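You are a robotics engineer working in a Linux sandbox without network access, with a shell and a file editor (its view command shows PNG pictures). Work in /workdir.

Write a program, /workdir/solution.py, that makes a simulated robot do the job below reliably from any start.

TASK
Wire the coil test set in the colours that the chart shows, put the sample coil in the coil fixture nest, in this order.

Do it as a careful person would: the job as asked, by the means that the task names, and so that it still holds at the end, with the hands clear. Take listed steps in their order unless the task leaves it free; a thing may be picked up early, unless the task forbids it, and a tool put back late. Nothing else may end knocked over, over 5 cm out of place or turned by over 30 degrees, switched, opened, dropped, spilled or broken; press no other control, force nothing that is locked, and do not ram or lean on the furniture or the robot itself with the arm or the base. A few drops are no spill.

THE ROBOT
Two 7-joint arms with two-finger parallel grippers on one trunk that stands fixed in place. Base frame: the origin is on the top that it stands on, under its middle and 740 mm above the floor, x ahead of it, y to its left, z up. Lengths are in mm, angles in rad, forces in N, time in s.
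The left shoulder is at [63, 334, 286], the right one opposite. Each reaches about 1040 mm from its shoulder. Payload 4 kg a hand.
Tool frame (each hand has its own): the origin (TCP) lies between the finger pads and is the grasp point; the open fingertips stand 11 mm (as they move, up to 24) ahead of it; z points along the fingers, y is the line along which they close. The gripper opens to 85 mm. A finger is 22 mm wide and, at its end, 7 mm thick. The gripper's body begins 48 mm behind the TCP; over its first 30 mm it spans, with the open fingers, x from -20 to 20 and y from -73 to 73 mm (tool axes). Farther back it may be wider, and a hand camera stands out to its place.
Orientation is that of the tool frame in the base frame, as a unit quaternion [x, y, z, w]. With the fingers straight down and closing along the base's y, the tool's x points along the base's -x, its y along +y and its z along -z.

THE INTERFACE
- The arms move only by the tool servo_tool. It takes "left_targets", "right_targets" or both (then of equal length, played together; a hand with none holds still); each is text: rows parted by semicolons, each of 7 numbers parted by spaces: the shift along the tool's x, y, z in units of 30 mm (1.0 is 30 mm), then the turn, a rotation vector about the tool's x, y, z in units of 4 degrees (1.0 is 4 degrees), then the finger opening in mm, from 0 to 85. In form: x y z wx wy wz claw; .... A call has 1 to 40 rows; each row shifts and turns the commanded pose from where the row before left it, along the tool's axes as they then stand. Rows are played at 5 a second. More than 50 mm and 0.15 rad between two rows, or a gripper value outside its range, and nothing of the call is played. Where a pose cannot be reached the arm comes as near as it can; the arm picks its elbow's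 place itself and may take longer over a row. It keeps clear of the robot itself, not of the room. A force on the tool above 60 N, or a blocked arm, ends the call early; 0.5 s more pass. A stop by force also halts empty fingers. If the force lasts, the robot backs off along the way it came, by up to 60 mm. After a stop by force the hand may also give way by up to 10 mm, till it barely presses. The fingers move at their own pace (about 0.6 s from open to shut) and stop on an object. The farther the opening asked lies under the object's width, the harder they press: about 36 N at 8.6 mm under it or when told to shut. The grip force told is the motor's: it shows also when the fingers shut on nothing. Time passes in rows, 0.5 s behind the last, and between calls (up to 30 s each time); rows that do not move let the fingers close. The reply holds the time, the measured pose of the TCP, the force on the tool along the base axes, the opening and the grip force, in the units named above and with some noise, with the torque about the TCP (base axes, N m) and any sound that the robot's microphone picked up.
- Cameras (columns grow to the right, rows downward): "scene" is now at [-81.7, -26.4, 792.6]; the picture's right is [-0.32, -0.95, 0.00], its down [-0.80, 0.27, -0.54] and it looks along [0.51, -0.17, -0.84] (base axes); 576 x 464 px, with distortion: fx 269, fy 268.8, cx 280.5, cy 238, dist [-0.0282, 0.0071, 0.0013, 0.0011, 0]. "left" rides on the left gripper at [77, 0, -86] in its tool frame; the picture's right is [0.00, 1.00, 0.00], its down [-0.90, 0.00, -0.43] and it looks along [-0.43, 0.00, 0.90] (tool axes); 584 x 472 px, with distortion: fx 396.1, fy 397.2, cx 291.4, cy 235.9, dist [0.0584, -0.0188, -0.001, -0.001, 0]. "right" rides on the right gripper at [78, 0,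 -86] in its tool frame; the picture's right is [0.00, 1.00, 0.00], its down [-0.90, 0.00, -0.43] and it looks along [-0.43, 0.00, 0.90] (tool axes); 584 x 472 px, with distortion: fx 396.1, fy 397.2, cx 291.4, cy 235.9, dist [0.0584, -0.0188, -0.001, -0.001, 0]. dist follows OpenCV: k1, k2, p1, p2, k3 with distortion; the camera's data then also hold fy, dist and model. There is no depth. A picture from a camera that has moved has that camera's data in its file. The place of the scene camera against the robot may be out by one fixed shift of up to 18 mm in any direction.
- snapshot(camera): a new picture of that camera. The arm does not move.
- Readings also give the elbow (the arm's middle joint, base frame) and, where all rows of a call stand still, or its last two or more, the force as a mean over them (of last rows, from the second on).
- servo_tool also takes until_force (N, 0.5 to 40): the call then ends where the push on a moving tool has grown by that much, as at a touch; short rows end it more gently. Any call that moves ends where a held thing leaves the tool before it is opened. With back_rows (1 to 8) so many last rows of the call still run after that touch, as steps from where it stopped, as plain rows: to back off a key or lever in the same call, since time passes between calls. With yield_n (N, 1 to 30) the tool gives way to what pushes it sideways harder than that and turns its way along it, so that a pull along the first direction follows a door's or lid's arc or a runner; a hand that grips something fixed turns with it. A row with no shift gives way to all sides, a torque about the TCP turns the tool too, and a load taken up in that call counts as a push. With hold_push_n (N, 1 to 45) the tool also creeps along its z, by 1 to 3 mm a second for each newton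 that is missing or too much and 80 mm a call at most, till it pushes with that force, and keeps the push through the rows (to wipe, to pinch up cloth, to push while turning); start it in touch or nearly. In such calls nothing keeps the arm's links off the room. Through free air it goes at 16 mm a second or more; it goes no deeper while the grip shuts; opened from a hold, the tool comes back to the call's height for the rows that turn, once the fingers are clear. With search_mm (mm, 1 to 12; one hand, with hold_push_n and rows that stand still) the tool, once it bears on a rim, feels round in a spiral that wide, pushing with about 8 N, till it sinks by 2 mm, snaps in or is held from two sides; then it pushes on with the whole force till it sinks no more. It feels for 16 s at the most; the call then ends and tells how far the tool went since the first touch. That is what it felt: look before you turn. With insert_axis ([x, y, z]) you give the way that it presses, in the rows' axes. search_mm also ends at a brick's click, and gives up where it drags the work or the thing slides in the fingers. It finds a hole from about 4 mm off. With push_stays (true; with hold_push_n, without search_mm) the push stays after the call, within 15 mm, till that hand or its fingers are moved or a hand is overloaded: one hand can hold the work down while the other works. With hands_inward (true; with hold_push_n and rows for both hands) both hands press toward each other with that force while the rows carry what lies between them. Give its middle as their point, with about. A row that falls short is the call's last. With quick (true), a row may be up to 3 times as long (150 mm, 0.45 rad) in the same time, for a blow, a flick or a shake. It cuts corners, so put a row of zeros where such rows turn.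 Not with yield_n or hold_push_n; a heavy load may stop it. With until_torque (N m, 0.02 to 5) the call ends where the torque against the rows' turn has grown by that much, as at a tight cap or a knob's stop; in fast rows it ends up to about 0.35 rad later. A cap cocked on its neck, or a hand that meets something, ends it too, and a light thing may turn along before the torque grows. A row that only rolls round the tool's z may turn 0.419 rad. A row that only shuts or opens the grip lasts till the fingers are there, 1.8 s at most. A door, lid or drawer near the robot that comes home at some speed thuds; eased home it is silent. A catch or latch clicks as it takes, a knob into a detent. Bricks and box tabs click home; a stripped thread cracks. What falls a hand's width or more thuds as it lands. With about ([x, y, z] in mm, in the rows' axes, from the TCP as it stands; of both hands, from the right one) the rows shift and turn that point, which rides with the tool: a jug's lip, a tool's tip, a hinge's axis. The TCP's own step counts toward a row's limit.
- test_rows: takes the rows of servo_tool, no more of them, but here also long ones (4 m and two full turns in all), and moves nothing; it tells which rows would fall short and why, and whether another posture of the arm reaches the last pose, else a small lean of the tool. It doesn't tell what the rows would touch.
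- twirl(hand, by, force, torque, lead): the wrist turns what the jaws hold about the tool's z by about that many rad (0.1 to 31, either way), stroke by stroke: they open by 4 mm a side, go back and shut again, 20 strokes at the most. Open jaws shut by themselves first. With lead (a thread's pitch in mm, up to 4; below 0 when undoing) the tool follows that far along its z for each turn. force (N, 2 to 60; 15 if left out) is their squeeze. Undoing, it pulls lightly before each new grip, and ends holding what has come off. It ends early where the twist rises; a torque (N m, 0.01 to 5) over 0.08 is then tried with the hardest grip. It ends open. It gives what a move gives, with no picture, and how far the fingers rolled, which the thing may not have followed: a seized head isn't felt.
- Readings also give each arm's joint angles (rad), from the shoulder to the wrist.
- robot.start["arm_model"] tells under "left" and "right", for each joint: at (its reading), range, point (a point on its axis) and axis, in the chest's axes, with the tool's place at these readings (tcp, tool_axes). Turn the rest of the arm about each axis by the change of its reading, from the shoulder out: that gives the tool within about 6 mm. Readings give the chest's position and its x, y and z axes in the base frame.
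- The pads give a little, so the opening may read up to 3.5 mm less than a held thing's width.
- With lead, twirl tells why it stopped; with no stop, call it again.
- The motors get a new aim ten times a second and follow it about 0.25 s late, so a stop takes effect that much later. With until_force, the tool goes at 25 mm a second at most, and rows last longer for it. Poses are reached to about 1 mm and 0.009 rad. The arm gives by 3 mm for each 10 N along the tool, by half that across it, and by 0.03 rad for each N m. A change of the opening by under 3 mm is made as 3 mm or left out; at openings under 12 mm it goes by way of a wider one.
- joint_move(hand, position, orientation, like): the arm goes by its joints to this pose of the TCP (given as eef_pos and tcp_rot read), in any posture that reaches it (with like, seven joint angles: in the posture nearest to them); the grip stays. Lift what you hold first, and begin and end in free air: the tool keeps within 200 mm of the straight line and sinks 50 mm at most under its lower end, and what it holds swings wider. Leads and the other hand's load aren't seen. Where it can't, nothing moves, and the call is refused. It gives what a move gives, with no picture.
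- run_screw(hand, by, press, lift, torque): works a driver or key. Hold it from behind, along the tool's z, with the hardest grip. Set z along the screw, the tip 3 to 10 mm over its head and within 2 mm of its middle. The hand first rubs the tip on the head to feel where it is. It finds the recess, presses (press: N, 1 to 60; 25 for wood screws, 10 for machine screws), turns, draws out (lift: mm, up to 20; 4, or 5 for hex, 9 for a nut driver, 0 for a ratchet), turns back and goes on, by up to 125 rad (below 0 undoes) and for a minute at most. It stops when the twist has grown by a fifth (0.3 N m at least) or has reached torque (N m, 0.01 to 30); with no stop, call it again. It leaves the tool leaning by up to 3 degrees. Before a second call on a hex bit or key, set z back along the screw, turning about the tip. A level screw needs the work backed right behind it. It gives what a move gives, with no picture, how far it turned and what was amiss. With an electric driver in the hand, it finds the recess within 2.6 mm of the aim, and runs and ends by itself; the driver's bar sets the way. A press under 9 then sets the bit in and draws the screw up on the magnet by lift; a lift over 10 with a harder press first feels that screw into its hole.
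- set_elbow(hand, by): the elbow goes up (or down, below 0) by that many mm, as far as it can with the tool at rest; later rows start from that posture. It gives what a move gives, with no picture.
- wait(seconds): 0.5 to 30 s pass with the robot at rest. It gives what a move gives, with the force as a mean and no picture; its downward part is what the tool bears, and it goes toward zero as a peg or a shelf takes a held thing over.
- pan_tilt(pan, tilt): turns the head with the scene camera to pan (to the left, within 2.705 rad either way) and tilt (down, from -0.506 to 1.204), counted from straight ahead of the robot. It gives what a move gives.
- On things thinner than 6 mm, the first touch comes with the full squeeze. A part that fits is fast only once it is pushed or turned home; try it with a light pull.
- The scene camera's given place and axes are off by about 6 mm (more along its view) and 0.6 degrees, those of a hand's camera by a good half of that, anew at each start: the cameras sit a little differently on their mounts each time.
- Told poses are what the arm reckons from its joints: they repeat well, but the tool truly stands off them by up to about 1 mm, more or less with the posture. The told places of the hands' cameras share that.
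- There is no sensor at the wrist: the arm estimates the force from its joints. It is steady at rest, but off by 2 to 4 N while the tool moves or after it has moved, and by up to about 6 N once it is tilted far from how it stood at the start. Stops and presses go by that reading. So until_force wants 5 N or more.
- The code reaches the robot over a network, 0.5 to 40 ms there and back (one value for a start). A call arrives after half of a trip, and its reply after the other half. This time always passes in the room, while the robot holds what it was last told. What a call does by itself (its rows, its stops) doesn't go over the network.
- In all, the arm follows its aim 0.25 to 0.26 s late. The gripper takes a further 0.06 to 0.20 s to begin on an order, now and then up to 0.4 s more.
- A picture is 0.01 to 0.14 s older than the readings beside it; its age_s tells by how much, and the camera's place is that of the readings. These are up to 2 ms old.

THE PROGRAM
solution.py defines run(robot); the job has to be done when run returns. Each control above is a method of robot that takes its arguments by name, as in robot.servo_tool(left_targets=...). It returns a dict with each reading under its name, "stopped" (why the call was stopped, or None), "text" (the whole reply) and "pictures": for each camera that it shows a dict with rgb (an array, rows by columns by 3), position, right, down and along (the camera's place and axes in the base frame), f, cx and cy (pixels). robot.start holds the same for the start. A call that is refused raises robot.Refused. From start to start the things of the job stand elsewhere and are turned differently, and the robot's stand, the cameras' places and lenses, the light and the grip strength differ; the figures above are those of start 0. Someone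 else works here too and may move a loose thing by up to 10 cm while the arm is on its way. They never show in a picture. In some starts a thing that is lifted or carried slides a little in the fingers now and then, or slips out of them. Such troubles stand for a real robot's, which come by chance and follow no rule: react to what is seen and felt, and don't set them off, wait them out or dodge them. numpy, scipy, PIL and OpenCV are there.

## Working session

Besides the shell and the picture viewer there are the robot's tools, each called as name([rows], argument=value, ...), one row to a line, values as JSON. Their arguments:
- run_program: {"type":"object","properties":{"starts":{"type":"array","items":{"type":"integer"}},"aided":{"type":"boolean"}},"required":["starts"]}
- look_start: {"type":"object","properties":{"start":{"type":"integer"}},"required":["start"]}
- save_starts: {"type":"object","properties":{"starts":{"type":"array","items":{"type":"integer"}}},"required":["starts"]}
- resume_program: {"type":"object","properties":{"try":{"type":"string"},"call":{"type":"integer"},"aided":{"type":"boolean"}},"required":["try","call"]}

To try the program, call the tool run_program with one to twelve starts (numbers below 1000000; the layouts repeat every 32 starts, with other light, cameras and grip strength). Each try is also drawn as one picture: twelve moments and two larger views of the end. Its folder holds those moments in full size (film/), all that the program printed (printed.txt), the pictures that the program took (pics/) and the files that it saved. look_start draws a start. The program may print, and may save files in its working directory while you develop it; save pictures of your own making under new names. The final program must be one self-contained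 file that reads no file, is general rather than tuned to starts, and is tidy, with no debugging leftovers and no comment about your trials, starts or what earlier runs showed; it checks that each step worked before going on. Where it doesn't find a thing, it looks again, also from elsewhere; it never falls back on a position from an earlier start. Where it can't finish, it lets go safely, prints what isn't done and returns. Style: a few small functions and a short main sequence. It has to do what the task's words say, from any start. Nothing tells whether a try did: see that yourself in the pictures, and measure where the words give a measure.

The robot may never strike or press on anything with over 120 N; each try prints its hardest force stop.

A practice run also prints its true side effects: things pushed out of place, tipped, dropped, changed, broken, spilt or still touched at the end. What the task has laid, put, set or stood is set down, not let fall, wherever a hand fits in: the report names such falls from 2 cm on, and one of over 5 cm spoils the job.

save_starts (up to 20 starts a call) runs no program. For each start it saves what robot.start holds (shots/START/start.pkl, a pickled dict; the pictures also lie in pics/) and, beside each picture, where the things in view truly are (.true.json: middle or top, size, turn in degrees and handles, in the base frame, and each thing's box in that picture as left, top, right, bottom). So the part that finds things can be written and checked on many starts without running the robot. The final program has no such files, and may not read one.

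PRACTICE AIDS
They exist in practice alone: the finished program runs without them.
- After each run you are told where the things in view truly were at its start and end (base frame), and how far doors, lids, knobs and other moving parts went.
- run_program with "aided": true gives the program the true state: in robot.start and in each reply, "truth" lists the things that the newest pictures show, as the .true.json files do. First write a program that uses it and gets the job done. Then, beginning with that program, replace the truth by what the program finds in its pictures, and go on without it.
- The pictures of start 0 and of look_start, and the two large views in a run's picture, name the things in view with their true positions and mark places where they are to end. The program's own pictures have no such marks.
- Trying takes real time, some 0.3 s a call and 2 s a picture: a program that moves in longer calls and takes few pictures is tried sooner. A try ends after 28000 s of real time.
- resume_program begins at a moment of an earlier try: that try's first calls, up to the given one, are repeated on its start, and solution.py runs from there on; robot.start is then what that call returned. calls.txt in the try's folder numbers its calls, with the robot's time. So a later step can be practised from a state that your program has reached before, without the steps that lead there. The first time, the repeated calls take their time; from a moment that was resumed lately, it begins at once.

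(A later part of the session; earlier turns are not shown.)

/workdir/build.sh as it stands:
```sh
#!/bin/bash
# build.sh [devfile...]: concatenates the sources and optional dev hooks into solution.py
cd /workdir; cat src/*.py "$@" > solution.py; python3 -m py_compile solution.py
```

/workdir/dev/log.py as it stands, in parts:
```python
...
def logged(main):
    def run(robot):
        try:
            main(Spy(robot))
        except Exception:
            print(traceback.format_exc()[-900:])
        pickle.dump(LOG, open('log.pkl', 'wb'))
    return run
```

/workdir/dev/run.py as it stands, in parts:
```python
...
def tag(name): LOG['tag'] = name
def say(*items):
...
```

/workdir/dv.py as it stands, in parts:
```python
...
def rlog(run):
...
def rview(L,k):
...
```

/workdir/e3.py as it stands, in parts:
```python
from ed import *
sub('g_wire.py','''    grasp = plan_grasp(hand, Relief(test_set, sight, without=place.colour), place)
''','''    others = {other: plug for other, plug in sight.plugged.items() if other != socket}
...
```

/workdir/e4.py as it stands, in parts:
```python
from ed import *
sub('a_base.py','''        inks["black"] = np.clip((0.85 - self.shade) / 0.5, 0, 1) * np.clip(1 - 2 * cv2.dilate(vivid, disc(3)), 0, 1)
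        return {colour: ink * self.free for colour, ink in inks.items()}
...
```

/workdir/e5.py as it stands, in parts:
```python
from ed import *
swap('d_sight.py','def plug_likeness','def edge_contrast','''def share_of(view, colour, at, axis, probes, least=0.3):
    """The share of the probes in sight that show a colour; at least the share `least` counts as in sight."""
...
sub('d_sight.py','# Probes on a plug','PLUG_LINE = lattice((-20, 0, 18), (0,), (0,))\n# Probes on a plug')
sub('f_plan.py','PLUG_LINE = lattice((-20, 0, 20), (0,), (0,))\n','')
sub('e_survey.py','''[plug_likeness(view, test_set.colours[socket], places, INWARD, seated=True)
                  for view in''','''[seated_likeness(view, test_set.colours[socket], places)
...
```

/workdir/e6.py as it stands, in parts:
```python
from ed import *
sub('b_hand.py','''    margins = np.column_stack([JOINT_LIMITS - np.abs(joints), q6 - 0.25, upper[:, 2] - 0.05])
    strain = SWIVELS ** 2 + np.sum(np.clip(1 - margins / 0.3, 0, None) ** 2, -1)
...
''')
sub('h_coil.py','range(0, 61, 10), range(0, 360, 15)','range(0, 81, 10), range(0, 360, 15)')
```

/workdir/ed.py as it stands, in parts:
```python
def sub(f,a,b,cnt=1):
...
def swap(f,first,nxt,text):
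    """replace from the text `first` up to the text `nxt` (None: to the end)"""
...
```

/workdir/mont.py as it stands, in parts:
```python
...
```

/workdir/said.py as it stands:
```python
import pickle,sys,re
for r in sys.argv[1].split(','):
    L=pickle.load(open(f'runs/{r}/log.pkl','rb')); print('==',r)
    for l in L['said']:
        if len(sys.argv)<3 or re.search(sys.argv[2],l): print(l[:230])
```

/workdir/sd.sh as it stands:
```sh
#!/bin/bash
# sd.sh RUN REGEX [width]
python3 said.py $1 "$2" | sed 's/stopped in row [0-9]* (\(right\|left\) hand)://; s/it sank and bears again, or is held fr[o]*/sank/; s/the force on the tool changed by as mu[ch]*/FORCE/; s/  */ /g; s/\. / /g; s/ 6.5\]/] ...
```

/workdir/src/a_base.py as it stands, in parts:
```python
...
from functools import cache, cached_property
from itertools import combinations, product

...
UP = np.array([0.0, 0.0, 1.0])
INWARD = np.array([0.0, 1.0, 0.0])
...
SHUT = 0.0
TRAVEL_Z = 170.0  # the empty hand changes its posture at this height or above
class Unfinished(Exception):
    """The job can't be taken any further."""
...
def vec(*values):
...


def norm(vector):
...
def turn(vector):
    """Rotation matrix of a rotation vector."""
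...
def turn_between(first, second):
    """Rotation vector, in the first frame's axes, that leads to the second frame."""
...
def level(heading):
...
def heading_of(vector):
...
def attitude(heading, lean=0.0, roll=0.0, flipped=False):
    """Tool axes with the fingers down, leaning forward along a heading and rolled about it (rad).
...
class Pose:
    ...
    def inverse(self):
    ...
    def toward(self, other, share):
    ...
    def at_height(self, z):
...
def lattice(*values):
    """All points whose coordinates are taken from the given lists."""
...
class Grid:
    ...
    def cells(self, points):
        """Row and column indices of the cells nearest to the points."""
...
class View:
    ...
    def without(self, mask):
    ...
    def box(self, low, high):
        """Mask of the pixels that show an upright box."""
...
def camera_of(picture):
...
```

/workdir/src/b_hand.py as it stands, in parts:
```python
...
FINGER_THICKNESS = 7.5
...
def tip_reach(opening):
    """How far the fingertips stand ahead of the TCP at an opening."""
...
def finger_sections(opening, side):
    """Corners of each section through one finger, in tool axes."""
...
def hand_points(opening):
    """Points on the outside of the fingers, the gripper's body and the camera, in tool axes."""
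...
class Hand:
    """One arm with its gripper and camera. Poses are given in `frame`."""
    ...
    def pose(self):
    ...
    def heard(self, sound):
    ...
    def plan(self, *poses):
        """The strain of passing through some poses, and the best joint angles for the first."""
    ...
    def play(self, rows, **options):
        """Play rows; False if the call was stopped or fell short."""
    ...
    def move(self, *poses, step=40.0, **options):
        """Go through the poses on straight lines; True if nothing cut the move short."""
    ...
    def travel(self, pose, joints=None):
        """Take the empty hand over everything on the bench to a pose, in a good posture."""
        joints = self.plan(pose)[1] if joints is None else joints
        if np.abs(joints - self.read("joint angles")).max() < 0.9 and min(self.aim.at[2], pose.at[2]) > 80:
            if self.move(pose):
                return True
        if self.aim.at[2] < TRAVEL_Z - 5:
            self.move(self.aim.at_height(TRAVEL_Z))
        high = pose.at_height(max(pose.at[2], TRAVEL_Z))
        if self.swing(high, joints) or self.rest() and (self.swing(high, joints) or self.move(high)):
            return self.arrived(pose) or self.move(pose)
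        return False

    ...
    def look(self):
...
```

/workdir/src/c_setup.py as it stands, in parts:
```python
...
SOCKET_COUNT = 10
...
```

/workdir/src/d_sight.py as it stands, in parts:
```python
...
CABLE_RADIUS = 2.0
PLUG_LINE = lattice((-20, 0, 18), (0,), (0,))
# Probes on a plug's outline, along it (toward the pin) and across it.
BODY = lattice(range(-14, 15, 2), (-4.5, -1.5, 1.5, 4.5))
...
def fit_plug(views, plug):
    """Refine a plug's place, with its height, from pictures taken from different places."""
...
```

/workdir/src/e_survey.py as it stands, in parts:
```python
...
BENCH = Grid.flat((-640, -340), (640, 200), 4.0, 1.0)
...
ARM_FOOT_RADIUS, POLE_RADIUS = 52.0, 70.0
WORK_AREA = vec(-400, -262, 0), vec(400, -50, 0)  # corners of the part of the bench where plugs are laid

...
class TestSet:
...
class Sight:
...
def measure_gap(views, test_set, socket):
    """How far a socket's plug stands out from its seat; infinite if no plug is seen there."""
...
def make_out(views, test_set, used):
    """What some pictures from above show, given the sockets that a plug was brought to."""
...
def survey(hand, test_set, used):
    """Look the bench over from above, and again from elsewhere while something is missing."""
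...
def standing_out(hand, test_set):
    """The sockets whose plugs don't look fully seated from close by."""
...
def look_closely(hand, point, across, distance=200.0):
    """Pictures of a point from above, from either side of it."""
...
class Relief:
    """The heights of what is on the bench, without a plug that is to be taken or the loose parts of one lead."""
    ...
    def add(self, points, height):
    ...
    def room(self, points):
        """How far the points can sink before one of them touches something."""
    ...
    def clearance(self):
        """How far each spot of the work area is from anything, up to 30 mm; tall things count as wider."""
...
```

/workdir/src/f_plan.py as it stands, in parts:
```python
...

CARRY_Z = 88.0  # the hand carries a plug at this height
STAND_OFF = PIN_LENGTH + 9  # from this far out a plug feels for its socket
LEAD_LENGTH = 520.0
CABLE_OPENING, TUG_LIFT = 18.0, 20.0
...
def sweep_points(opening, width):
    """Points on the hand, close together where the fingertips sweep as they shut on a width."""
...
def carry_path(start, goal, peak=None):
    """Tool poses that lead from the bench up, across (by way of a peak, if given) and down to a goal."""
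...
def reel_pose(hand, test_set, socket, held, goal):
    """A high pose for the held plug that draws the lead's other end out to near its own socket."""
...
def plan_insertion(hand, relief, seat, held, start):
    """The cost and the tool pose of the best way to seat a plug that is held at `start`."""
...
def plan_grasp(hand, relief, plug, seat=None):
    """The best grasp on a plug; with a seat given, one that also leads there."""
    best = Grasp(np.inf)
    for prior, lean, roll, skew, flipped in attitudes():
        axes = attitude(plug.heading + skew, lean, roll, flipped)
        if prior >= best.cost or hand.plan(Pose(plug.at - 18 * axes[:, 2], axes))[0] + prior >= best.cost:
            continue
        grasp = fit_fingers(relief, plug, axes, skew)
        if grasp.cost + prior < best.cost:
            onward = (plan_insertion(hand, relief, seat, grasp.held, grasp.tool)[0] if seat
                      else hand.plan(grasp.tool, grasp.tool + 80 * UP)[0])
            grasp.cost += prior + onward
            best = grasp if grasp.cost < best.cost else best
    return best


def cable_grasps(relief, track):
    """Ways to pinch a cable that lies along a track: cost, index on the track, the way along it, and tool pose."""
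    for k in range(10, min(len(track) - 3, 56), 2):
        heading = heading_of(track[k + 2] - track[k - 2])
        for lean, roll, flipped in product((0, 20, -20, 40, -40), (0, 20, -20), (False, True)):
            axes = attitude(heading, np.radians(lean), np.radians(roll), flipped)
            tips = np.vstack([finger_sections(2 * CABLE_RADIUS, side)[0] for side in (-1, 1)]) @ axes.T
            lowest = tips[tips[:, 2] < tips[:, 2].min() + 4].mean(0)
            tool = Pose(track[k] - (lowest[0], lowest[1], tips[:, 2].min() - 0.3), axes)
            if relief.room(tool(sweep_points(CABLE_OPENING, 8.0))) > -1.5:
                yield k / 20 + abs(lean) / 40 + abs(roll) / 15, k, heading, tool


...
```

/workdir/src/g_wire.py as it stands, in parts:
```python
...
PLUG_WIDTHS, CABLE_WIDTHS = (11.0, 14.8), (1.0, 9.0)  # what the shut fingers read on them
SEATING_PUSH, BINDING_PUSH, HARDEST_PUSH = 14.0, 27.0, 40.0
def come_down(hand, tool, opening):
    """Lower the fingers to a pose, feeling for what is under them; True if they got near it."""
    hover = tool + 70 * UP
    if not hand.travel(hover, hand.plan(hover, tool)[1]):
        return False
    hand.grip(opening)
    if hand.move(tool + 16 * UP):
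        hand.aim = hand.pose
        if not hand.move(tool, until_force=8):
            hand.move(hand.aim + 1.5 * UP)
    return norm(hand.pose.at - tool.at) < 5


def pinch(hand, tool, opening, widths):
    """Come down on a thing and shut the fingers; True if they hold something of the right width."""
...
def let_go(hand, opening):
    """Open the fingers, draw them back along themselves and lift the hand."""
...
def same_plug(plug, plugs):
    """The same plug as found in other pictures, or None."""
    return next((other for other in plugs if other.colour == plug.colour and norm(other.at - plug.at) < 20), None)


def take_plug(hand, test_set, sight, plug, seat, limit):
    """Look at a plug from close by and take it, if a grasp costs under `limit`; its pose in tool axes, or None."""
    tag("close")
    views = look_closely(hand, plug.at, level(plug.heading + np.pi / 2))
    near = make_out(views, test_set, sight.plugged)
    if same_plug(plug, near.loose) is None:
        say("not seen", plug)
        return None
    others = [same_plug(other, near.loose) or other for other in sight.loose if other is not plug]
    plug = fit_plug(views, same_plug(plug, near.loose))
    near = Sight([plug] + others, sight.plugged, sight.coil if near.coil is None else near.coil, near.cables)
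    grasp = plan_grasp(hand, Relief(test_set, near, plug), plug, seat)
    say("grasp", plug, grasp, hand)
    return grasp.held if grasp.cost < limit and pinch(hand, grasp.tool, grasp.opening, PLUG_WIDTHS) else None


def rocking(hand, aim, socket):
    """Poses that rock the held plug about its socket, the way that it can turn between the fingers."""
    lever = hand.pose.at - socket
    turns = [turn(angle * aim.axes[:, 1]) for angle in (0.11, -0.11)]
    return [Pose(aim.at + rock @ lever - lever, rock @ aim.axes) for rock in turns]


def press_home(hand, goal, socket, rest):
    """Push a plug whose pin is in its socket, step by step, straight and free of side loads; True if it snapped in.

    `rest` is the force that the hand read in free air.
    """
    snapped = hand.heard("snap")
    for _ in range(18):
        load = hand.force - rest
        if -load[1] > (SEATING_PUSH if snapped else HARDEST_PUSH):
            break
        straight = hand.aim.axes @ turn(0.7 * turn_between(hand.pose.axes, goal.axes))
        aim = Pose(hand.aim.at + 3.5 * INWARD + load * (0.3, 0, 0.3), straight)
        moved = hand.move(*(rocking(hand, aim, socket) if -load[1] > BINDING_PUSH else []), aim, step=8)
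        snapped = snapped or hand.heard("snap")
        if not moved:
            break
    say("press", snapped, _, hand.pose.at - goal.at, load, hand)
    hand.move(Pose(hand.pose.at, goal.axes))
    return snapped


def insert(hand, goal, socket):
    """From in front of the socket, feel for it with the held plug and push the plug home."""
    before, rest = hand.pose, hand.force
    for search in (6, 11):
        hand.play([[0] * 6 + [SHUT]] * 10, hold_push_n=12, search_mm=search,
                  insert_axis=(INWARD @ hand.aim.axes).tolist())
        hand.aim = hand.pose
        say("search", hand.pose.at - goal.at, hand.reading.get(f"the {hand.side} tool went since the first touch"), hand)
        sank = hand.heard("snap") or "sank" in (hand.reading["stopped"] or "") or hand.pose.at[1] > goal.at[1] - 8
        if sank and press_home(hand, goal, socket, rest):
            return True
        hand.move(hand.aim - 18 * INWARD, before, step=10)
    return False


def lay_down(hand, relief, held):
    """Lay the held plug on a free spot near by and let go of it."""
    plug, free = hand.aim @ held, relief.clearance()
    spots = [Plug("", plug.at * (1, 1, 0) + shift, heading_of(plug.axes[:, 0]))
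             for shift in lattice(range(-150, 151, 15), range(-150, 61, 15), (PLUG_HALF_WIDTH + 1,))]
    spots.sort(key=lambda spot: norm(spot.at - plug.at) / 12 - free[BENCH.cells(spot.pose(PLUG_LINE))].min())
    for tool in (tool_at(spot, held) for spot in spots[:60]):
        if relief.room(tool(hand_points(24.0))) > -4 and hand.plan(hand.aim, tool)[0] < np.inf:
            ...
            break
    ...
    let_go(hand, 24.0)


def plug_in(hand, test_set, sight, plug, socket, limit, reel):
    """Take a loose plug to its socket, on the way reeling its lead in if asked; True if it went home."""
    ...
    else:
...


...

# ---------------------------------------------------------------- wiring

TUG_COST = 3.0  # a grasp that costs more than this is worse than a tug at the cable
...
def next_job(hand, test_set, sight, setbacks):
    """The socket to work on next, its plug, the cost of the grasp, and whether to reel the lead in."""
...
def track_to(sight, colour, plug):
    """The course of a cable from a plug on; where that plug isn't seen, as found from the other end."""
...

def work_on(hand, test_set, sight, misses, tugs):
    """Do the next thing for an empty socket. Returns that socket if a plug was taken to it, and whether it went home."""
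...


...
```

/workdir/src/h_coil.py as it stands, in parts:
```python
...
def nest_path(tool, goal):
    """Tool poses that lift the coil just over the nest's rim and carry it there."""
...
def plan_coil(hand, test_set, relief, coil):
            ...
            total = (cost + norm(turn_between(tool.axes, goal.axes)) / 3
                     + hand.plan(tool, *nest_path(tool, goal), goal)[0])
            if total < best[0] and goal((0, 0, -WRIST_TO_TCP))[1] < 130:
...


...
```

```bash
cd /workdir && cat > e7.py <<'E'
from ed import *
# travel: high waypoint within reach
sub('b_hand.py','''        high = pose.at_height(max(pose.at[2], TRAVEL_Z))
''','''        inward = (self.frame.inverse()(self.foot) - pose.at) * (1, 1, 0)
        high = min((pose.at_height(max(pose.at[2], TRAVEL_Z)) + share * inward for share in (0, 0.04, 0.08)),
                   key=lambda place: self.plan(place)[0] == np.inf)
''')
sub('f_plan.py','CARRY_Z = 88.0','HOVER = 60 * UP  # from here the fingers come down on a thing\nCARRY_Z = 88.0')
sub('f_plan.py','hand.plan(grasp.tool, grasp.tool + 80 * UP)[0])','hand.plan(grasp.tool + HOVER, grasp.tool)[0])')
sub('g_wire.py','hover = tool + 70 * UP','hover = tool + HOVER')
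sub('e_survey.py','WORK_AREA =','BENCH_EDGE = -280.0\nWORK_AREA =')
sub('d_sight.py','# Probes on a plug','PLUG_FRONT = lattice(range(0, 35), (-2, 0, 2), (0,))\n# Probes on a plug')
swap('f_plan.py','def cable_grasps',None,'''def cable_grasps(hand, relief, track, first):
    """The best way to pinch a cable at each point of its track: cost, index, the way along the track, and tool pose."""
    for k in range(first, min(len(track) - 3, 56), 2):
        heading, ways = heading_of(track[k + 2] - track[k - 2]), []
        for lean, roll, flipped in product((0, 20, -20, 40, -40), (0, 20, -20), (False, True)):
            axes = attitude(heading, np.radians(lean), np.radians(roll), flipped)
            tips = np.vstack([finger_sections(2 * CABLE_RADIUS, side)[0] for side in (-1, 1)]) @ axes.T
            lowest = tips[tips[:, 2] < tips[:, 2].min() + 4].mean(0)
            tool = Pose(track[k] - (lowest[0], lowest[1], tips[:, 2].min() - 0.3), axes)
            if track[k, 1] > BENCH_EDGE and relief.room(tool(sweep_points(CABLE_OPENING, 8.0))) > -1.5:
                ways.append((k / 20 + abs(lean) / 40 + abs(roll) / 15 + hand.plan(tool + HOVER, tool)[0], tool))
        cost, tool = min(ways, key=lambda way: way[0], default=(np.inf, None))
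        if cost < np.inf:
            yield cost, k, heading, tool


def first_clear(hand, relief, pulls):
    """Of some pulls at a cable, each a cost and a list of poses, the cheapest that the hand can make."""
    for _, path in sorted(pulls, key=lambda pull: pull[0])[:200]:
        poses = [start.toward(end, share) for start, end in zip(path[1:], path[2:]) for share in (0.25, 0.5, 0.75, 1)]
        if min(relief.room(pose(hand_points(CABLE_OPENING))) for pose in poses) > 0 and hand.plan(*poses)[0] < np.inf:
            return path
    return None


def plan_tug(hand, relief, track, seat):
    """Tool poses for a pull at a cable that brings its plug to a free spot, and no part of it off the bench."""
    free, pulls = relief.clearance(), []
    for cost, k, heading, tool in cable_grasps(hand, relief, track, 10):
        for steps, angle in product((12, 18, 24, 32), np.radians(range(-75, 76, 25))):
            way = np.vstack([track[:k], track[k] + np.outer(5 * np.arange(steps + 1), level(heading + angle))])
            end = tool + (way[-1] - track[k])
            gain = free[BENCH.cells(way[steps - 4:steps + 5])].min() / 6 - norm(way[steps] - seat) / 200
            overhang = max(BENCH_EDGE + 10 - track[k:, 1].min() - min(way[-1, 1] - track[k, 1], 0), 0)
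            if np.all(np.clip(way[-1], *WORK_AREA) == way[-1]):
                pulls.append((cost + steps / 30 + angle ** 2 / 2 + overhang / 20 - gain,
                              [tool, tool + TUG_LIFT * UP, end + TUG_LIFT * UP, end + 8 * UP]))
    return first_clear(hand, relief, pulls)


def plan_hoist(hand, relief, track):
    """Tool poses that lift a lead whose plug hangs over the bench's edge, and lay that end on the bench."""
    hanging, pulls = LEAD_LENGTH - 5 * np.sum(track[:, 1] > BENCH_EDGE), []
    if track[0, 1] > BENCH_EDGE + 25 or hanging < 60:
        return None
    for cost, k, _, tool in cable_grasps(hand, relief, track, 2):
        tether = 5 * (len(track) - k) - 50
        peak = vec(track[-1, 0], -110, min(LEAD_LENGTH - tether, tether))
        for x in (-0.8 * tether, 0.8 * tether):
            end = vec(peak[0] + x, -120, 12)
            pulls.append((cost + k / 5 + abs(end[0]) / 300,
                          [tool, tool + TUG_LIFT * UP, tool + (peak - track[k]), tool + (end - track[k])]))
    return first_clear(hand, relief, pulls)


def plan_rake(hand, relief, track):
    """Tool poses for the start and the end of a stroke of the shut fingers that draws a cable off the instruments."""
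    best, points = (np.inf, None), hand_points(SHUT)
    for k, behind, roll, length, flipped in product(range(8, min(len(track), 56), 2), (10, 7, 5), (15, 25), (100, 50), (0, 1)):
        axes = attitude(0.0, 0.0, np.radians(roll), flipped)
        edge = vec(0, -np.sign(axes[1, 1]) * FINGER_THICKNESS, tip_reach(SHUT))
        start = Pose(track[k] + (0, behind, 0.3) - axes @ edge, axes)
        end, cost = start - length * INWARD, k / 20 + 10 / behind + 50 / length
        if cost < best[0] and track[k, 1] > -110 and relief.room(start(points)) > 0:
            if min(relief.room(start.toward(end, share)(points)) for share in np.linspace(0, 1, 20)) > -2 * CABLE_RADIUS:
                best = min(best, (cost + hand.plan(start + HOVER, start, end)[0], (start, end)), key=lambda rake: rake[0])
    return best[1]
''')
swap('g_wire.py','def take_plug','def rocking','''def draw_clear(hand, relief, plug):
    """Draw the held plug back from under what lies over its front, so that this doesn't ride along on the pin."""
    if relief.heights[BENCH.cells(plug.pose(PLUG_FRONT))].any():
        steps = (hand.aim + 2 * UP - back * level(plug.heading) for back in (10, 20, 30, 40))
        way = list(takewhile(lambda pose: relief.room(pose(hand_points(13.0))) > -2 * CABLE_RADIUS, steps))
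        say("draw clear", len(way))
        if way:
            hand.move(*way, until_force=8)


def take_plug(hand, test_set, sight, plug, seat, limit):
    """Look at a plug from close by and take it, if a grasp costs under `limit`; its pose in tool axes, or None."""
    tag("close")
    views = look_closely(hand, plug.at, level(plug.heading + np.pi / 2))
    near = make_out(views, test_set, sight.plugged)
    if same_plug(plug, near.loose) is None:
        say("not seen", plug)
        return None
    others = [same_plug(other, near.loose) or other for other in sight.loose if other is not plug]
    plug = fit_plug(views, same_plug(plug, near.loose))
    relief = Relief(test_set, Sight([plug] + others, sight.plugged, sight.coil if near.coil is None else near.coil,
                                    near.cables), plug)
    grasp = plan_grasp(hand, relief, plug, seat)
    say("grasp", plug, grasp, hand)
    if grasp.cost > limit or not pinch(hand, grasp.tool, grasp.opening, PLUG_WIDTHS):
        return None
    draw_clear(hand, relief, plug)
    return grasp.held


''')
sub('a_base.py','combinations, product','combinations, product, takewhile')
swap('g_wire.py','def press_home','def lay_down','''def press_home(hand, axes, socket, rest):
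    """Push a plug whose pin is in its socket, step by step, straight and free of side loads; True if it snapped in.

    `axes` are the tool's with the plug straight, `rest` is the force that the hand read in free air.
    """
    snapped = hand.heard("snap")
    for _ in range(18):
        load, tips = hand.force - rest, hand.pose(finger_sections(hand.width, 1)[0])
        if -load[1] > (SEATING_PUSH if snapped else HARDEST_PUSH) or tips[:, 1].max() > 0:
            break
        straight = hand.aim.axes @ turn(0.7 * turn_between(hand.pose.axes, axes))
        aim = Pose(hand.aim.at + 3.5 * INWARD + load * (0.3, 0, 0.3), straight)
        moved = hand.move(*(rocking(hand, aim, socket) if -load[1] > BINDING_PUSH else []), aim, step=8)
        snapped = snapped or hand.heard("snap")
        if not moved:
            break
    say("press", snapped, _, hand.pose.at, load, hand)
    hand.move(Pose(hand.pose.at, axes))
    return snapped


def insert(hand, goal, socket):
    """From in front of the socket, feel for it with the held plug; True once the pin is in."""
    before = hand.pose
    for search in (6, 11):
        hand.play([[0] * 6 + [SHUT]] * 10, hold_push_n=12, search_mm=search,
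                  insert_axis=(INWARD @ hand.aim.axes).tolist())
        hand.aim = hand.pose
        say("search", hand.pose.at - goal.at, hand.reading.get(f"the {hand.side} tool went since the first touch"), hand)
        if hand.heard("snap") or "sank" in (hand.reading["stopped"] or "") or hand.pose.at[1] > goal.at[1] - 8:
            return True
        hand.move(hand.aim - 18 * INWARD, before, step=10)
    return False


''')
sub('g_wire.py','def insert(hand, goal, socket)','def insert(hand, goal)')
swap('g_wire.py','def plug_in','# ---------------------------------------------------------------- wiring','''def plug_in(hand, test_set, relief, held, socket, reel):
    """Take the held plug to its socket, on the way reeling its lead in if asked; True if it went home."""
    _, goal = plan_insertion(hand, relief, test_set.seat(socket), held, hand.aim)
    if goal is not None:
        peak = reel_pose(hand, test_set, socket, held, goal) if reel else None
        way = carry_path(hand.aim, goal - STAND_OFF * INWARD, peak)
        carried, rest = hand.move(*way, until_force=12), hand.force
        say("carried", carried, way[1].at, hand)
        tag("held"); hand.look()  # dev
        if carried and hand.width > PLUG_WIDTHS[0] and insert(hand, goal):
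            snapped = press_home(hand, goal.axes, test_set.sockets[socket], rest)
            if snapped or hand.pose.at[1] > goal.at[1] - 9:
                let_go(hand, 24.0)
                return snapped
            hand.move(hand.aim - 25 * INWARD, step=10)
    if hand.width > PLUG_WIDTHS[0]:
        lay_down(hand, relief, held)
    else:
        let_go(hand, 24.0)
    return False


def press_again(hand, test_set, sight, socket):
    """Push home a plug that sits in its socket, from behind its shoulders if that can be done.

    Returns whether a plug was seen or felt there.
    """
    tag("again")
    views = look_closely(hand, test_set.seat(socket, 15).at, vec(1, 0, 0))
    gap = measure_gap([view.without(view.box(*test_set.cases)) for view in views], test_set, socket)
    others = {other: plug for other, plug in sight.plugged.items() if other != socket}
    relief = Relief(test_set, replace(sight, plugged=others))
    say("again", socket, float(gap))
    for back in (23, 4):
        grasp = plan_grasp(hand, relief, test_set.seat(socket, back + (4 if gap == np.inf else gap)))
        if grasp.cost < np.inf and pinch(hand, grasp.tool, grasp.opening, (CABLE_WIDTHS[0], 20.0)):
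            press_home(hand, grasp.tool.axes, test_set.sockets[socket], hand.force * INWARD)
            let_go(hand, 24.0)
            return True
    return gap < np.inf


def tug(hand, path):
    """Pinch a cable at the first of some poses and draw it through the others; True if it was moved."""
    say("tug", path and [pose.at for pose in path])
    if path is None or not pinch(hand, path[0], CABLE_OPENING, CABLE_WIDTHS):
        return False
    if not hand.move(*path[1:], until_force=9):
        say("tug stopped", hand)
        hand.move(hand.aim.at_height(path[-1].at[2]), until_force=9)
    let_go(hand, CABLE_OPENING)
    return True


def rake(hand, path):
    """Make a stroke over the bench with the shut fingers."""
    say("rake", path and [pose.at for pose in path])
    if path is not None:
        if come_down(hand, path[0], SHUT):
            hand.move(path[1], until_force=12)
        let_go(hand, SHUT)


''')
swap('g_wire.py','def work_on',None,'''def shift_lead(hand, test_set, sight, plug, seat):
    """Move a lead by its cable, to bring a plug that is hidden or can't be taken to a better place."""
    relief, track = Relief(test_set, sight, without=seat.colour), track_to(sight, seat.colour, plug)
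    say("shift", seat.colour, len(track), track[0])
    hoist = plan_hoist(hand, relief, track) if plug is None else None
    if not tug(hand, hoist or plan_tug(hand, relief, track, seat.at)):
        rake(hand, plan_rake(hand, relief, track))


def work_on(hand, test_set, sight, misses, tugs):
    """Do the next thing for an empty socket. Returns that socket if a plug was taken to it, and whether it went home."""
    socket, plug, cost, reel = next_job(hand, test_set, sight, misses + tugs)
    say("job", socket, plug, cost, reel)
    if misses[socket] + tugs[socket] > 11:
        raise Unfinished(f"{SOCKET_COUNT - len(sight.plugged)} plugs aren't in their sockets, nor is the coil in its nest")
    seat, limit = test_set.seat(socket), TUG_COST + 2 * (tugs[socket] - misses[socket])
    held = take_plug(hand, test_set, sight, plug, seat, limit + 1) if cost < limit else None
    if held is None:
        tugs[socket] += 1
        shift_lead(hand, test_set, sight, plug, seat)
        return None, False
    seated = plug_in(hand, test_set, Relief(test_set, sight, plug), held, socket, reel)
    misses[socket] += not seated
    return socket, seated


def wire(hand, test_set):
    """Put all plugs into their sockets, and see that they are home; returns the last sight of the bench."""
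    misses, tugs, presses = np.zeros((3, SOCKET_COUNT), int)
    used, home = set(), set()  # the sockets that may hold a plug, and those where it was pushed home
    for _ in range(70):
        tag("survey")
        sight = survey(hand, test_set, used)
        say("survey", sight, hand)
        used = set(sight.plugged)
        home &= used
        if len(home) == SOCKET_COUNT:
            tag("row")
            home -= {socket for socket in standing_out(hand, test_set) if presses[socket] < 3}
            if len(home) == SOCKET_COUNT:
                return sight
        if home == used:
            socket, seated = work_on(hand, test_set, sight, misses, tugs)
            if socket is not None:
                used.add(socket)
                home |= {socket} if seated else set()
                presses[socket] = 0
            continue
        for socket in used - home:
            presses[socket] += 1
            if press_again(hand, test_set, sight, socket):
                home.add(socket)
            else:
                used.discard(socket)
    raise Unfinished("not all plugs are home, nor is the coil in its nest")
''')
sub('h_coil.py','hand.plan(tool, *nest_path(tool, goal), goal)[0])','hand.plan(tool + HOVER, tool, *nest_path(tool, goal), goal)[0])')
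E
python3 e7.py && ./build.sh dev/log.py dev/run.py && python3 undef.py; cat dev/pull.py; ./sd.sh 015_start47 "job|tug|survey" 150 | tail -32 | head -16
```

```text
unused []


_standing_out = standing_out
def standing_out(hand, test_set):
    if 'pulled' not in LOG:
        k = LOG['pulled'] = int(hand.reading['clock']) % 10
        sight = Sight([], {j: test_set.seat(j) for j in range(10) if j != k}, None, cable_masks([]))
        grasp = plan_grasp(hand, Relief(test_set, sight), test_set.seat(k, 3))
        if grasp.cost < np.inf and pinch(hand, grasp.tool, grasp.opening, PLUG_WIDTHS):
            y = hand.pose.at[1]
            for _ in range(8):
                if y - hand.pose.at[1] > 3.5: break
                hand.move(hand.aim - 2 * INWARD, step=5)
            say("PULLED", k, y - hand.pose.at[1], hand)
            hand.move(hand.pose)
            let_go(hand, 24.0)
        hand.grip(OPEN)
    return _standing_out(hand, test_set)
v98 job 4 None inf False
v98 tug black 82 [-141.4 -294.2 0 ] (array([-196.9, -282.1, 24.5]), array([-224.9, -124.5, 24.5]))
v98 tugged True [t925 #405 w2.4 F[0, 1, 3] ]
v108 survey loose | in 012356789 | coil [312 -75 0.] [t974 #428 w85.3 F[-2, 2, 2] ]
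v108 job 4 None inf False
v108 tug black 87 [-162.5 -299.2 0 ] (array([-213.6, -271.8, 26.8]), array([-204.7, -152.2, 26.8]))
v108 tugged True [t1001 #435 w2.4 F[-2, 1, 2] ]
v118 survey loose | in 012356789 | coil [312 -74 0.] [t1053 #459 w85.3 F[0, 3, 2] ]
v118 job 4 None inf False
v118 tug black 89 [-153.5 -300.4 0 ] (array([-199.8, -284.3, 24.5]), array([-191.2, -164.6, 24.5]))
v118 tugged True [t1080 #466 w2.4 F[0, 0, 1] ]
v128 survey loose | in 012356789 | coil [312 -75 0.] [t1130 #490 w85.3 F[-1, 0, 0] ]
v128 job 4 None inf False
v128 tug black 85 [-145.4 -306.2 0 ] (array([-184.9, -280 , 24.5]), array([-191 , -160.1, 24.5]))
v128 tugged True [t1157 #497 w2.4 F[1, 0, 2] ]
v138 survey loose | in 012356789 | coil [312 -75 0.] [t1204 #520 w85.3 F[-1, 1, 0] ]
```

```bash
cd /workdir; ls runs; cat runs/015_start47/calls.txt | sed -n '392,400p' | cut -c1-160; ./sd.sh 015_start47 "job|tug|survey|press" 150 | sed -n '22,42p'
```

```text
003_start17
004_start0
005_start0
006_start0
007_start0
008_start12
008_start26
008_start4
009_start26
009_start4
010_start12
010_start17
010_start2
010_start25
010_start8
010_start9
011_start0
011_start25
011_start5
012_start25
013_start25
014_start0
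014_start12
014_start17
014_start2
014_start25
014_start8
015_start33
015_start34
015_start35
015_start36
015_start37
015_start38
015_start39
015_start41
015_start43
015_start47
015_start51
015_start62
392 884.5 s snapshot
393 891.1 s joint_move
394 891.1 s snapshot
395 894.5 s joint_move
396 894.5 s snapshot
397 896.9 s servo_tool
398 896.9 s snapshot
399 910.6 s joint_move
400 911.9 s servo_tool
v50 press True 5 [-0.5 -0.1 -1.3] [ 0.5 -14.9 0.1] [t486 #222 w12.7 F[-2, -16, 3] heard: snap]
v53 survey loose red(-218,-246) red(304,-166) bla(-394,-62) bla(112,-210) | in 356789 | coil [312 -76 0.] [t505 #233 w85.3 F[-2, 2, 2] ]
v53 job 1 red[-218 -246] h180 r0 s1.39 0.97 True
v56 press True 4 [-0.6 -0.5 -1.1] [ 2.4 -23.4 2 ] [t568 #252 w12.7 F[0, -24, 2] ]
v59 survey loose red(18,-192) bla(102,-228) bla(-390,-62) | in 1356789 | coil [312 -76 0.] [t584 #262 w85.3 F[2, 0, 2] ]
v59 job 2 red[ 18 -192] h352 r0 s1.41 0.67 False
v62 press True 5 [ 0.2 -0.5 2.6] [ 1.9 -20.9 -3.2] [t633 #282 w12.7 F[2, -20, -3] heard: snap]
v65 survey loose bla(-436,-42) bla(36,-242) | in 12356789 | coil [312 -76 0.] [t652 #293 w85.3 F[1, 1, 0] ]
v65 job 0 black[-436 -42] h172 r0 s1.06 inf True
v65 tug black 105 [-436 -42 0.] (array([-359 , -53.3, 26.8]), array([-229.6, -147.5, 26.8]))
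v65 tugged True [t676 #300 w2.7 F[-2, 1, 2] ]
v75 survey loose bla(-284,-116) | in 12356789 | coil [312 -75 0.] [t724 #323 w85.3 F[-1, 1, 2] ]
v75 job 0 black[-284 -116] h165 r0 s1.06 5.23 True
v75 tug black 55 [-284 -116 0.] (array([-237.6, -127.9, 26.8]), array([-191.6, -166.5, 26.8]))
v75 tugged True [t743 #330 w2.7 F[-1, 1, 1] ]
v85 survey loose bla(-252,-144) | in 12356789 | coil [312 -75 0.] [t794 #354 w85.3 F[-1, 2, 2] ]
v85 job 0 black[-252 -144] h172 r0 s1.22 2.79 True
v88 press True 4 [-0.8 -1 -1.4] [ 0.9 -20.6 0.6] [t845 #373 w13.2 F[2, -20, 1] ]
v98 survey loose | in 012356789 | coil [311 -75 0.] [t896 #398 w85.3 F[-1, -1, -1] ]
v98 job 4 None inf False
v98 tug black 82 [-141.4 -294.2 0 ] (array([-196.9, -282.1, 24.5]), array([-224.9, -124.5, 24.5]))
```

```bash
cd /workdir && cat > mkresume.py <<'E'
"""mkresume.py RUN BODY: writes dev/state.py, which runs BODY with the hand and test set of a logged run"""
from dv import *
import base64
L=rlog(sys.argv[1]); v=rview(L,len(L['views'])-1)
mount=(v.frame.inverse()@camera_of(v.picture)).inverse()@v.camera
st={k:x for k,x in L['start'].items() if k!='truth'}; st['pictures']={c:{k:(np.asarray(x).tolist()) for k,x in p.items() if k!='rgb'} for c,p in st['pictures'].items()}
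blob=base64.b64encode(pickle.dumps(dict(start=st,frame=(v.frame.at,v.frame.axes),mount=(mount.at,mount.axes),side=v.d['side'],set=L['extra']['set']))).decode()
open('dev/state.py','w').write('''

def run(robot):
    import base64
    S = pickle.loads(base64.b64decode("%s"))
    class R:
        start = S['start']
        def __getattr__(self, name): return getattr(robot, name)
    hand = Hand(R(), S['side'], Pose(*S['frame'])); hand.mount = Pose(*S['mount'])
    hand.reading = robot.wait(seconds=0.5); hand.aim = hand.pose
    test_set = TestSet(**S['set']); say("set", test_set)
    try:
        %s
    except Unfinished as reason:
        print("Not done:", reason)
''' % (blob, sys.argv[2].replace(';','\n        ')))
E
python3 mkresume.py 015_start47 "place_coil(hand, test_set, wire(hand, test_set));print('done')" && sed -i 's/^    used, home = set(), set()  # the sockets.*/&\n    used, home = set(globals().get("USED", ())), set(globals().get("USED", ()))  # dev/' src/g_wire.py && echo "USED=[0,1,2,3,5,6,7,8,9]" >> dev/state.py && ./build.sh dev/log.py dev/state.py dev/run.py
```

```text
(no output)
```

resume_program(try="015_start47", call=398, aided=true)

```text
start 47: the program ran to its end; ended at 1238 s after 137 calls; force stops 0; side effects: none; picture: runs/016_start47/film.png
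truly, at the start (base frame, mm): red lead middle [570.0, -307.0, 2.0]; red plug middle [305.0, -345.0, 7.0], turned 98.0 degrees; red plug middle [834.0, -266.0, 7.0], turned -81.0 degrees; black lead middle [396.0, -232.0, 3.0]; black plug middle [144.0, -169.0, 7.0], turned 95.0 degrees; black plug middle [650.0, -301.0, 10.0], turned -97.0 degrees; yellow lead middle [479.0, -300.0, 2.0]; yellow plug middle [215.0, -341.0, 7.0], turned 99.0 degrees; yellow plug middle [743.0, -260.0, 7.0], turned -83.0 degrees; green lead middle [373.0, -220.0, 3.0]; green plug middle [106.0, -230.0, 7.0], turned 91.0 degrees; green plug middle [639.0, -207.0, 7.0], turned -88.0 degrees; blue lead middle [352.0, -130.0, 2.0]; blue plug middle [85.0, -135.0, 7.0], turned 91.0 degrees; blue plug middle [619.0, -126.0, 7.0], turned -89.0 degrees; sample coil middle [835.0, -175.0, 21.0], turned -132.0 degrees
truly, at the end (base frame, mm): red lead middle [204.0, -199.0, 33.0]; red plug middle [205.0, -113.0, 30.0], turned 0.0 degrees; red plug middle [315.0, -113.0, 30.0], turned 0.0 degrees; black lead middle [336.0, -166.0, 21.0]; black plug middle [155.0, -113.0, 30.0], turned 0.0 degrees; black plug middle [461.0, -113.0, 30.0], turned 21.0 degrees; yellow lead middle [386.0, -208.0, 18.0]; yellow plug middle [365.0, -113.0, 30.0], turned 0.0 degrees; yellow plug middle [507.0, -113.0, 30.0], turned 0.0 degrees; green lead middle [586.0, -241.0, 10.0]; green plug middle [553.0, -114.0, 30.0], turned 0.0 degrees; green plug middle [695.0, -113.0, 30.0], turned 0.0 degrees; blue lead middle [614.0, -211.0, 16.0]; blue plug middle [599.0, -113.0, 30.0], turned -1.0 degrees; blue plug middle [745.0, -113.0, 30.0], turned 0.0 degrees; sample coil middle [530.0, -45.0, 83.0], turned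 -89.0 degrees
done
```

```bash
cd /workdir && ./sd.sh 016_start47 "." 190
```

```text
== 016_start47
v0 set [ 4.4 55.5 62 ]
v10 survey loose | in 012356789 | coil [312 -75 0.] [t952 #22 w85.3 F[-1, -1, 0] ]
v10 costs {4: inf}
v10 job 4 None inf False
v10 shift black 84 [-137.2 -295.1 0 ]
v10 tug [array([-218.7, -240.5, 26.8]), array([-218.7, -240.5, 46.8]), array([-370.8, -108 , 286.8]), array([-162.8, -118 , 38.8])]
v10 no grip [ 2.1 -0.3 2.4] [t974 #28 w0.0 F[3, 3, 12] ]
v10 rake None
v20 survey loose | in 012356789 | coil [312 -75 0.] [t1028 #52 w85.3 F[0, 3, 2] ]
v20 costs {4: inf}
v20 job 4 None inf False
v20 shift black 82 [-141.7 -296.1 0 ]
v20 tug [array([-203.1, -272.8, 26.8]), array([-203.1, -272.8, 46.8]), array([-371 , -108 , 256.8]), array([-139 , -118 , 38.8])]
v23 survey loose bla(-266,-198) | in 012356789 | coil [312 -76 0.] [t1096 #69 w84.8 F[-1, 1, 2] ]
v23 costs {4: 0.3}
v23 job 4 black[-266.5 -198] h205 r0 s1.76 0.32 False
v25 grasp black[-266.5 -199] h203 r0 s1.90 cost 0.3 z28.1 open26 zaxis[-31 -14 -94] held[-2.6 -0 24 ] [t1108 #74 w84.8 F[-1, 0, -1] ]
v25 carried True [-208.7 -169 88 ] [t1142 #82 w13.2 F[0, 0, 1] ]
v26 search [ 0.3 -5.6 0.1] [0.4, 6.1, 1.0] [t1147 #84 w13.2 F[0, -2, 0] sank ]
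v26 press True 5 [-64.9 -26.8 51.9] [ -0.7 -18.7 0.4] [t1152 #89 w13.2 F[-1, -19, 1] heard: snap]
v29 survey loose | in 0123456789 | coil [309 -76 0.] [t1169 #100 w85.3 F[-1, 3, -1] ]
v35 gaps [0.0, 0.0, 0.0, 0.0, 0.0, -1.0, 0.0, 0.0, 0.0, 0.0]
v37 coil likeness [(0.8, array([310., -75., 0.])), (0.59, array([311., -51., 62.])), (0.81, array([310., -75., 0.])), (0.58, array([311., -99., 62.]))]
v37 coil [309.6 -74.9 0 ] 47.00 (array([ 0.3, 0.2, -0.9]), array([ 0.1, 0.3, -0.9]))
v38 lowered [ 0.3 -0.4 0.2] [t1226 #128 w35.6 F[0, 0, 2] FORCE ]
v40 coil likeness [(0.03, array([-122.6, 19.5, 0 ])), (0.77, array([ 4.4, 52.5, 62 ])), (0.43, array([-2.6, 69.5, 0 ])), (0.78, array([ 4.4, 53.5, 62 ]))]
v40 placed True [ 0.4 -0.3 0 ]
```

```bash
cd /workdir && ./build.sh dev/log.py dev/pull.py dev/run.py
```

```text
(no output)
```

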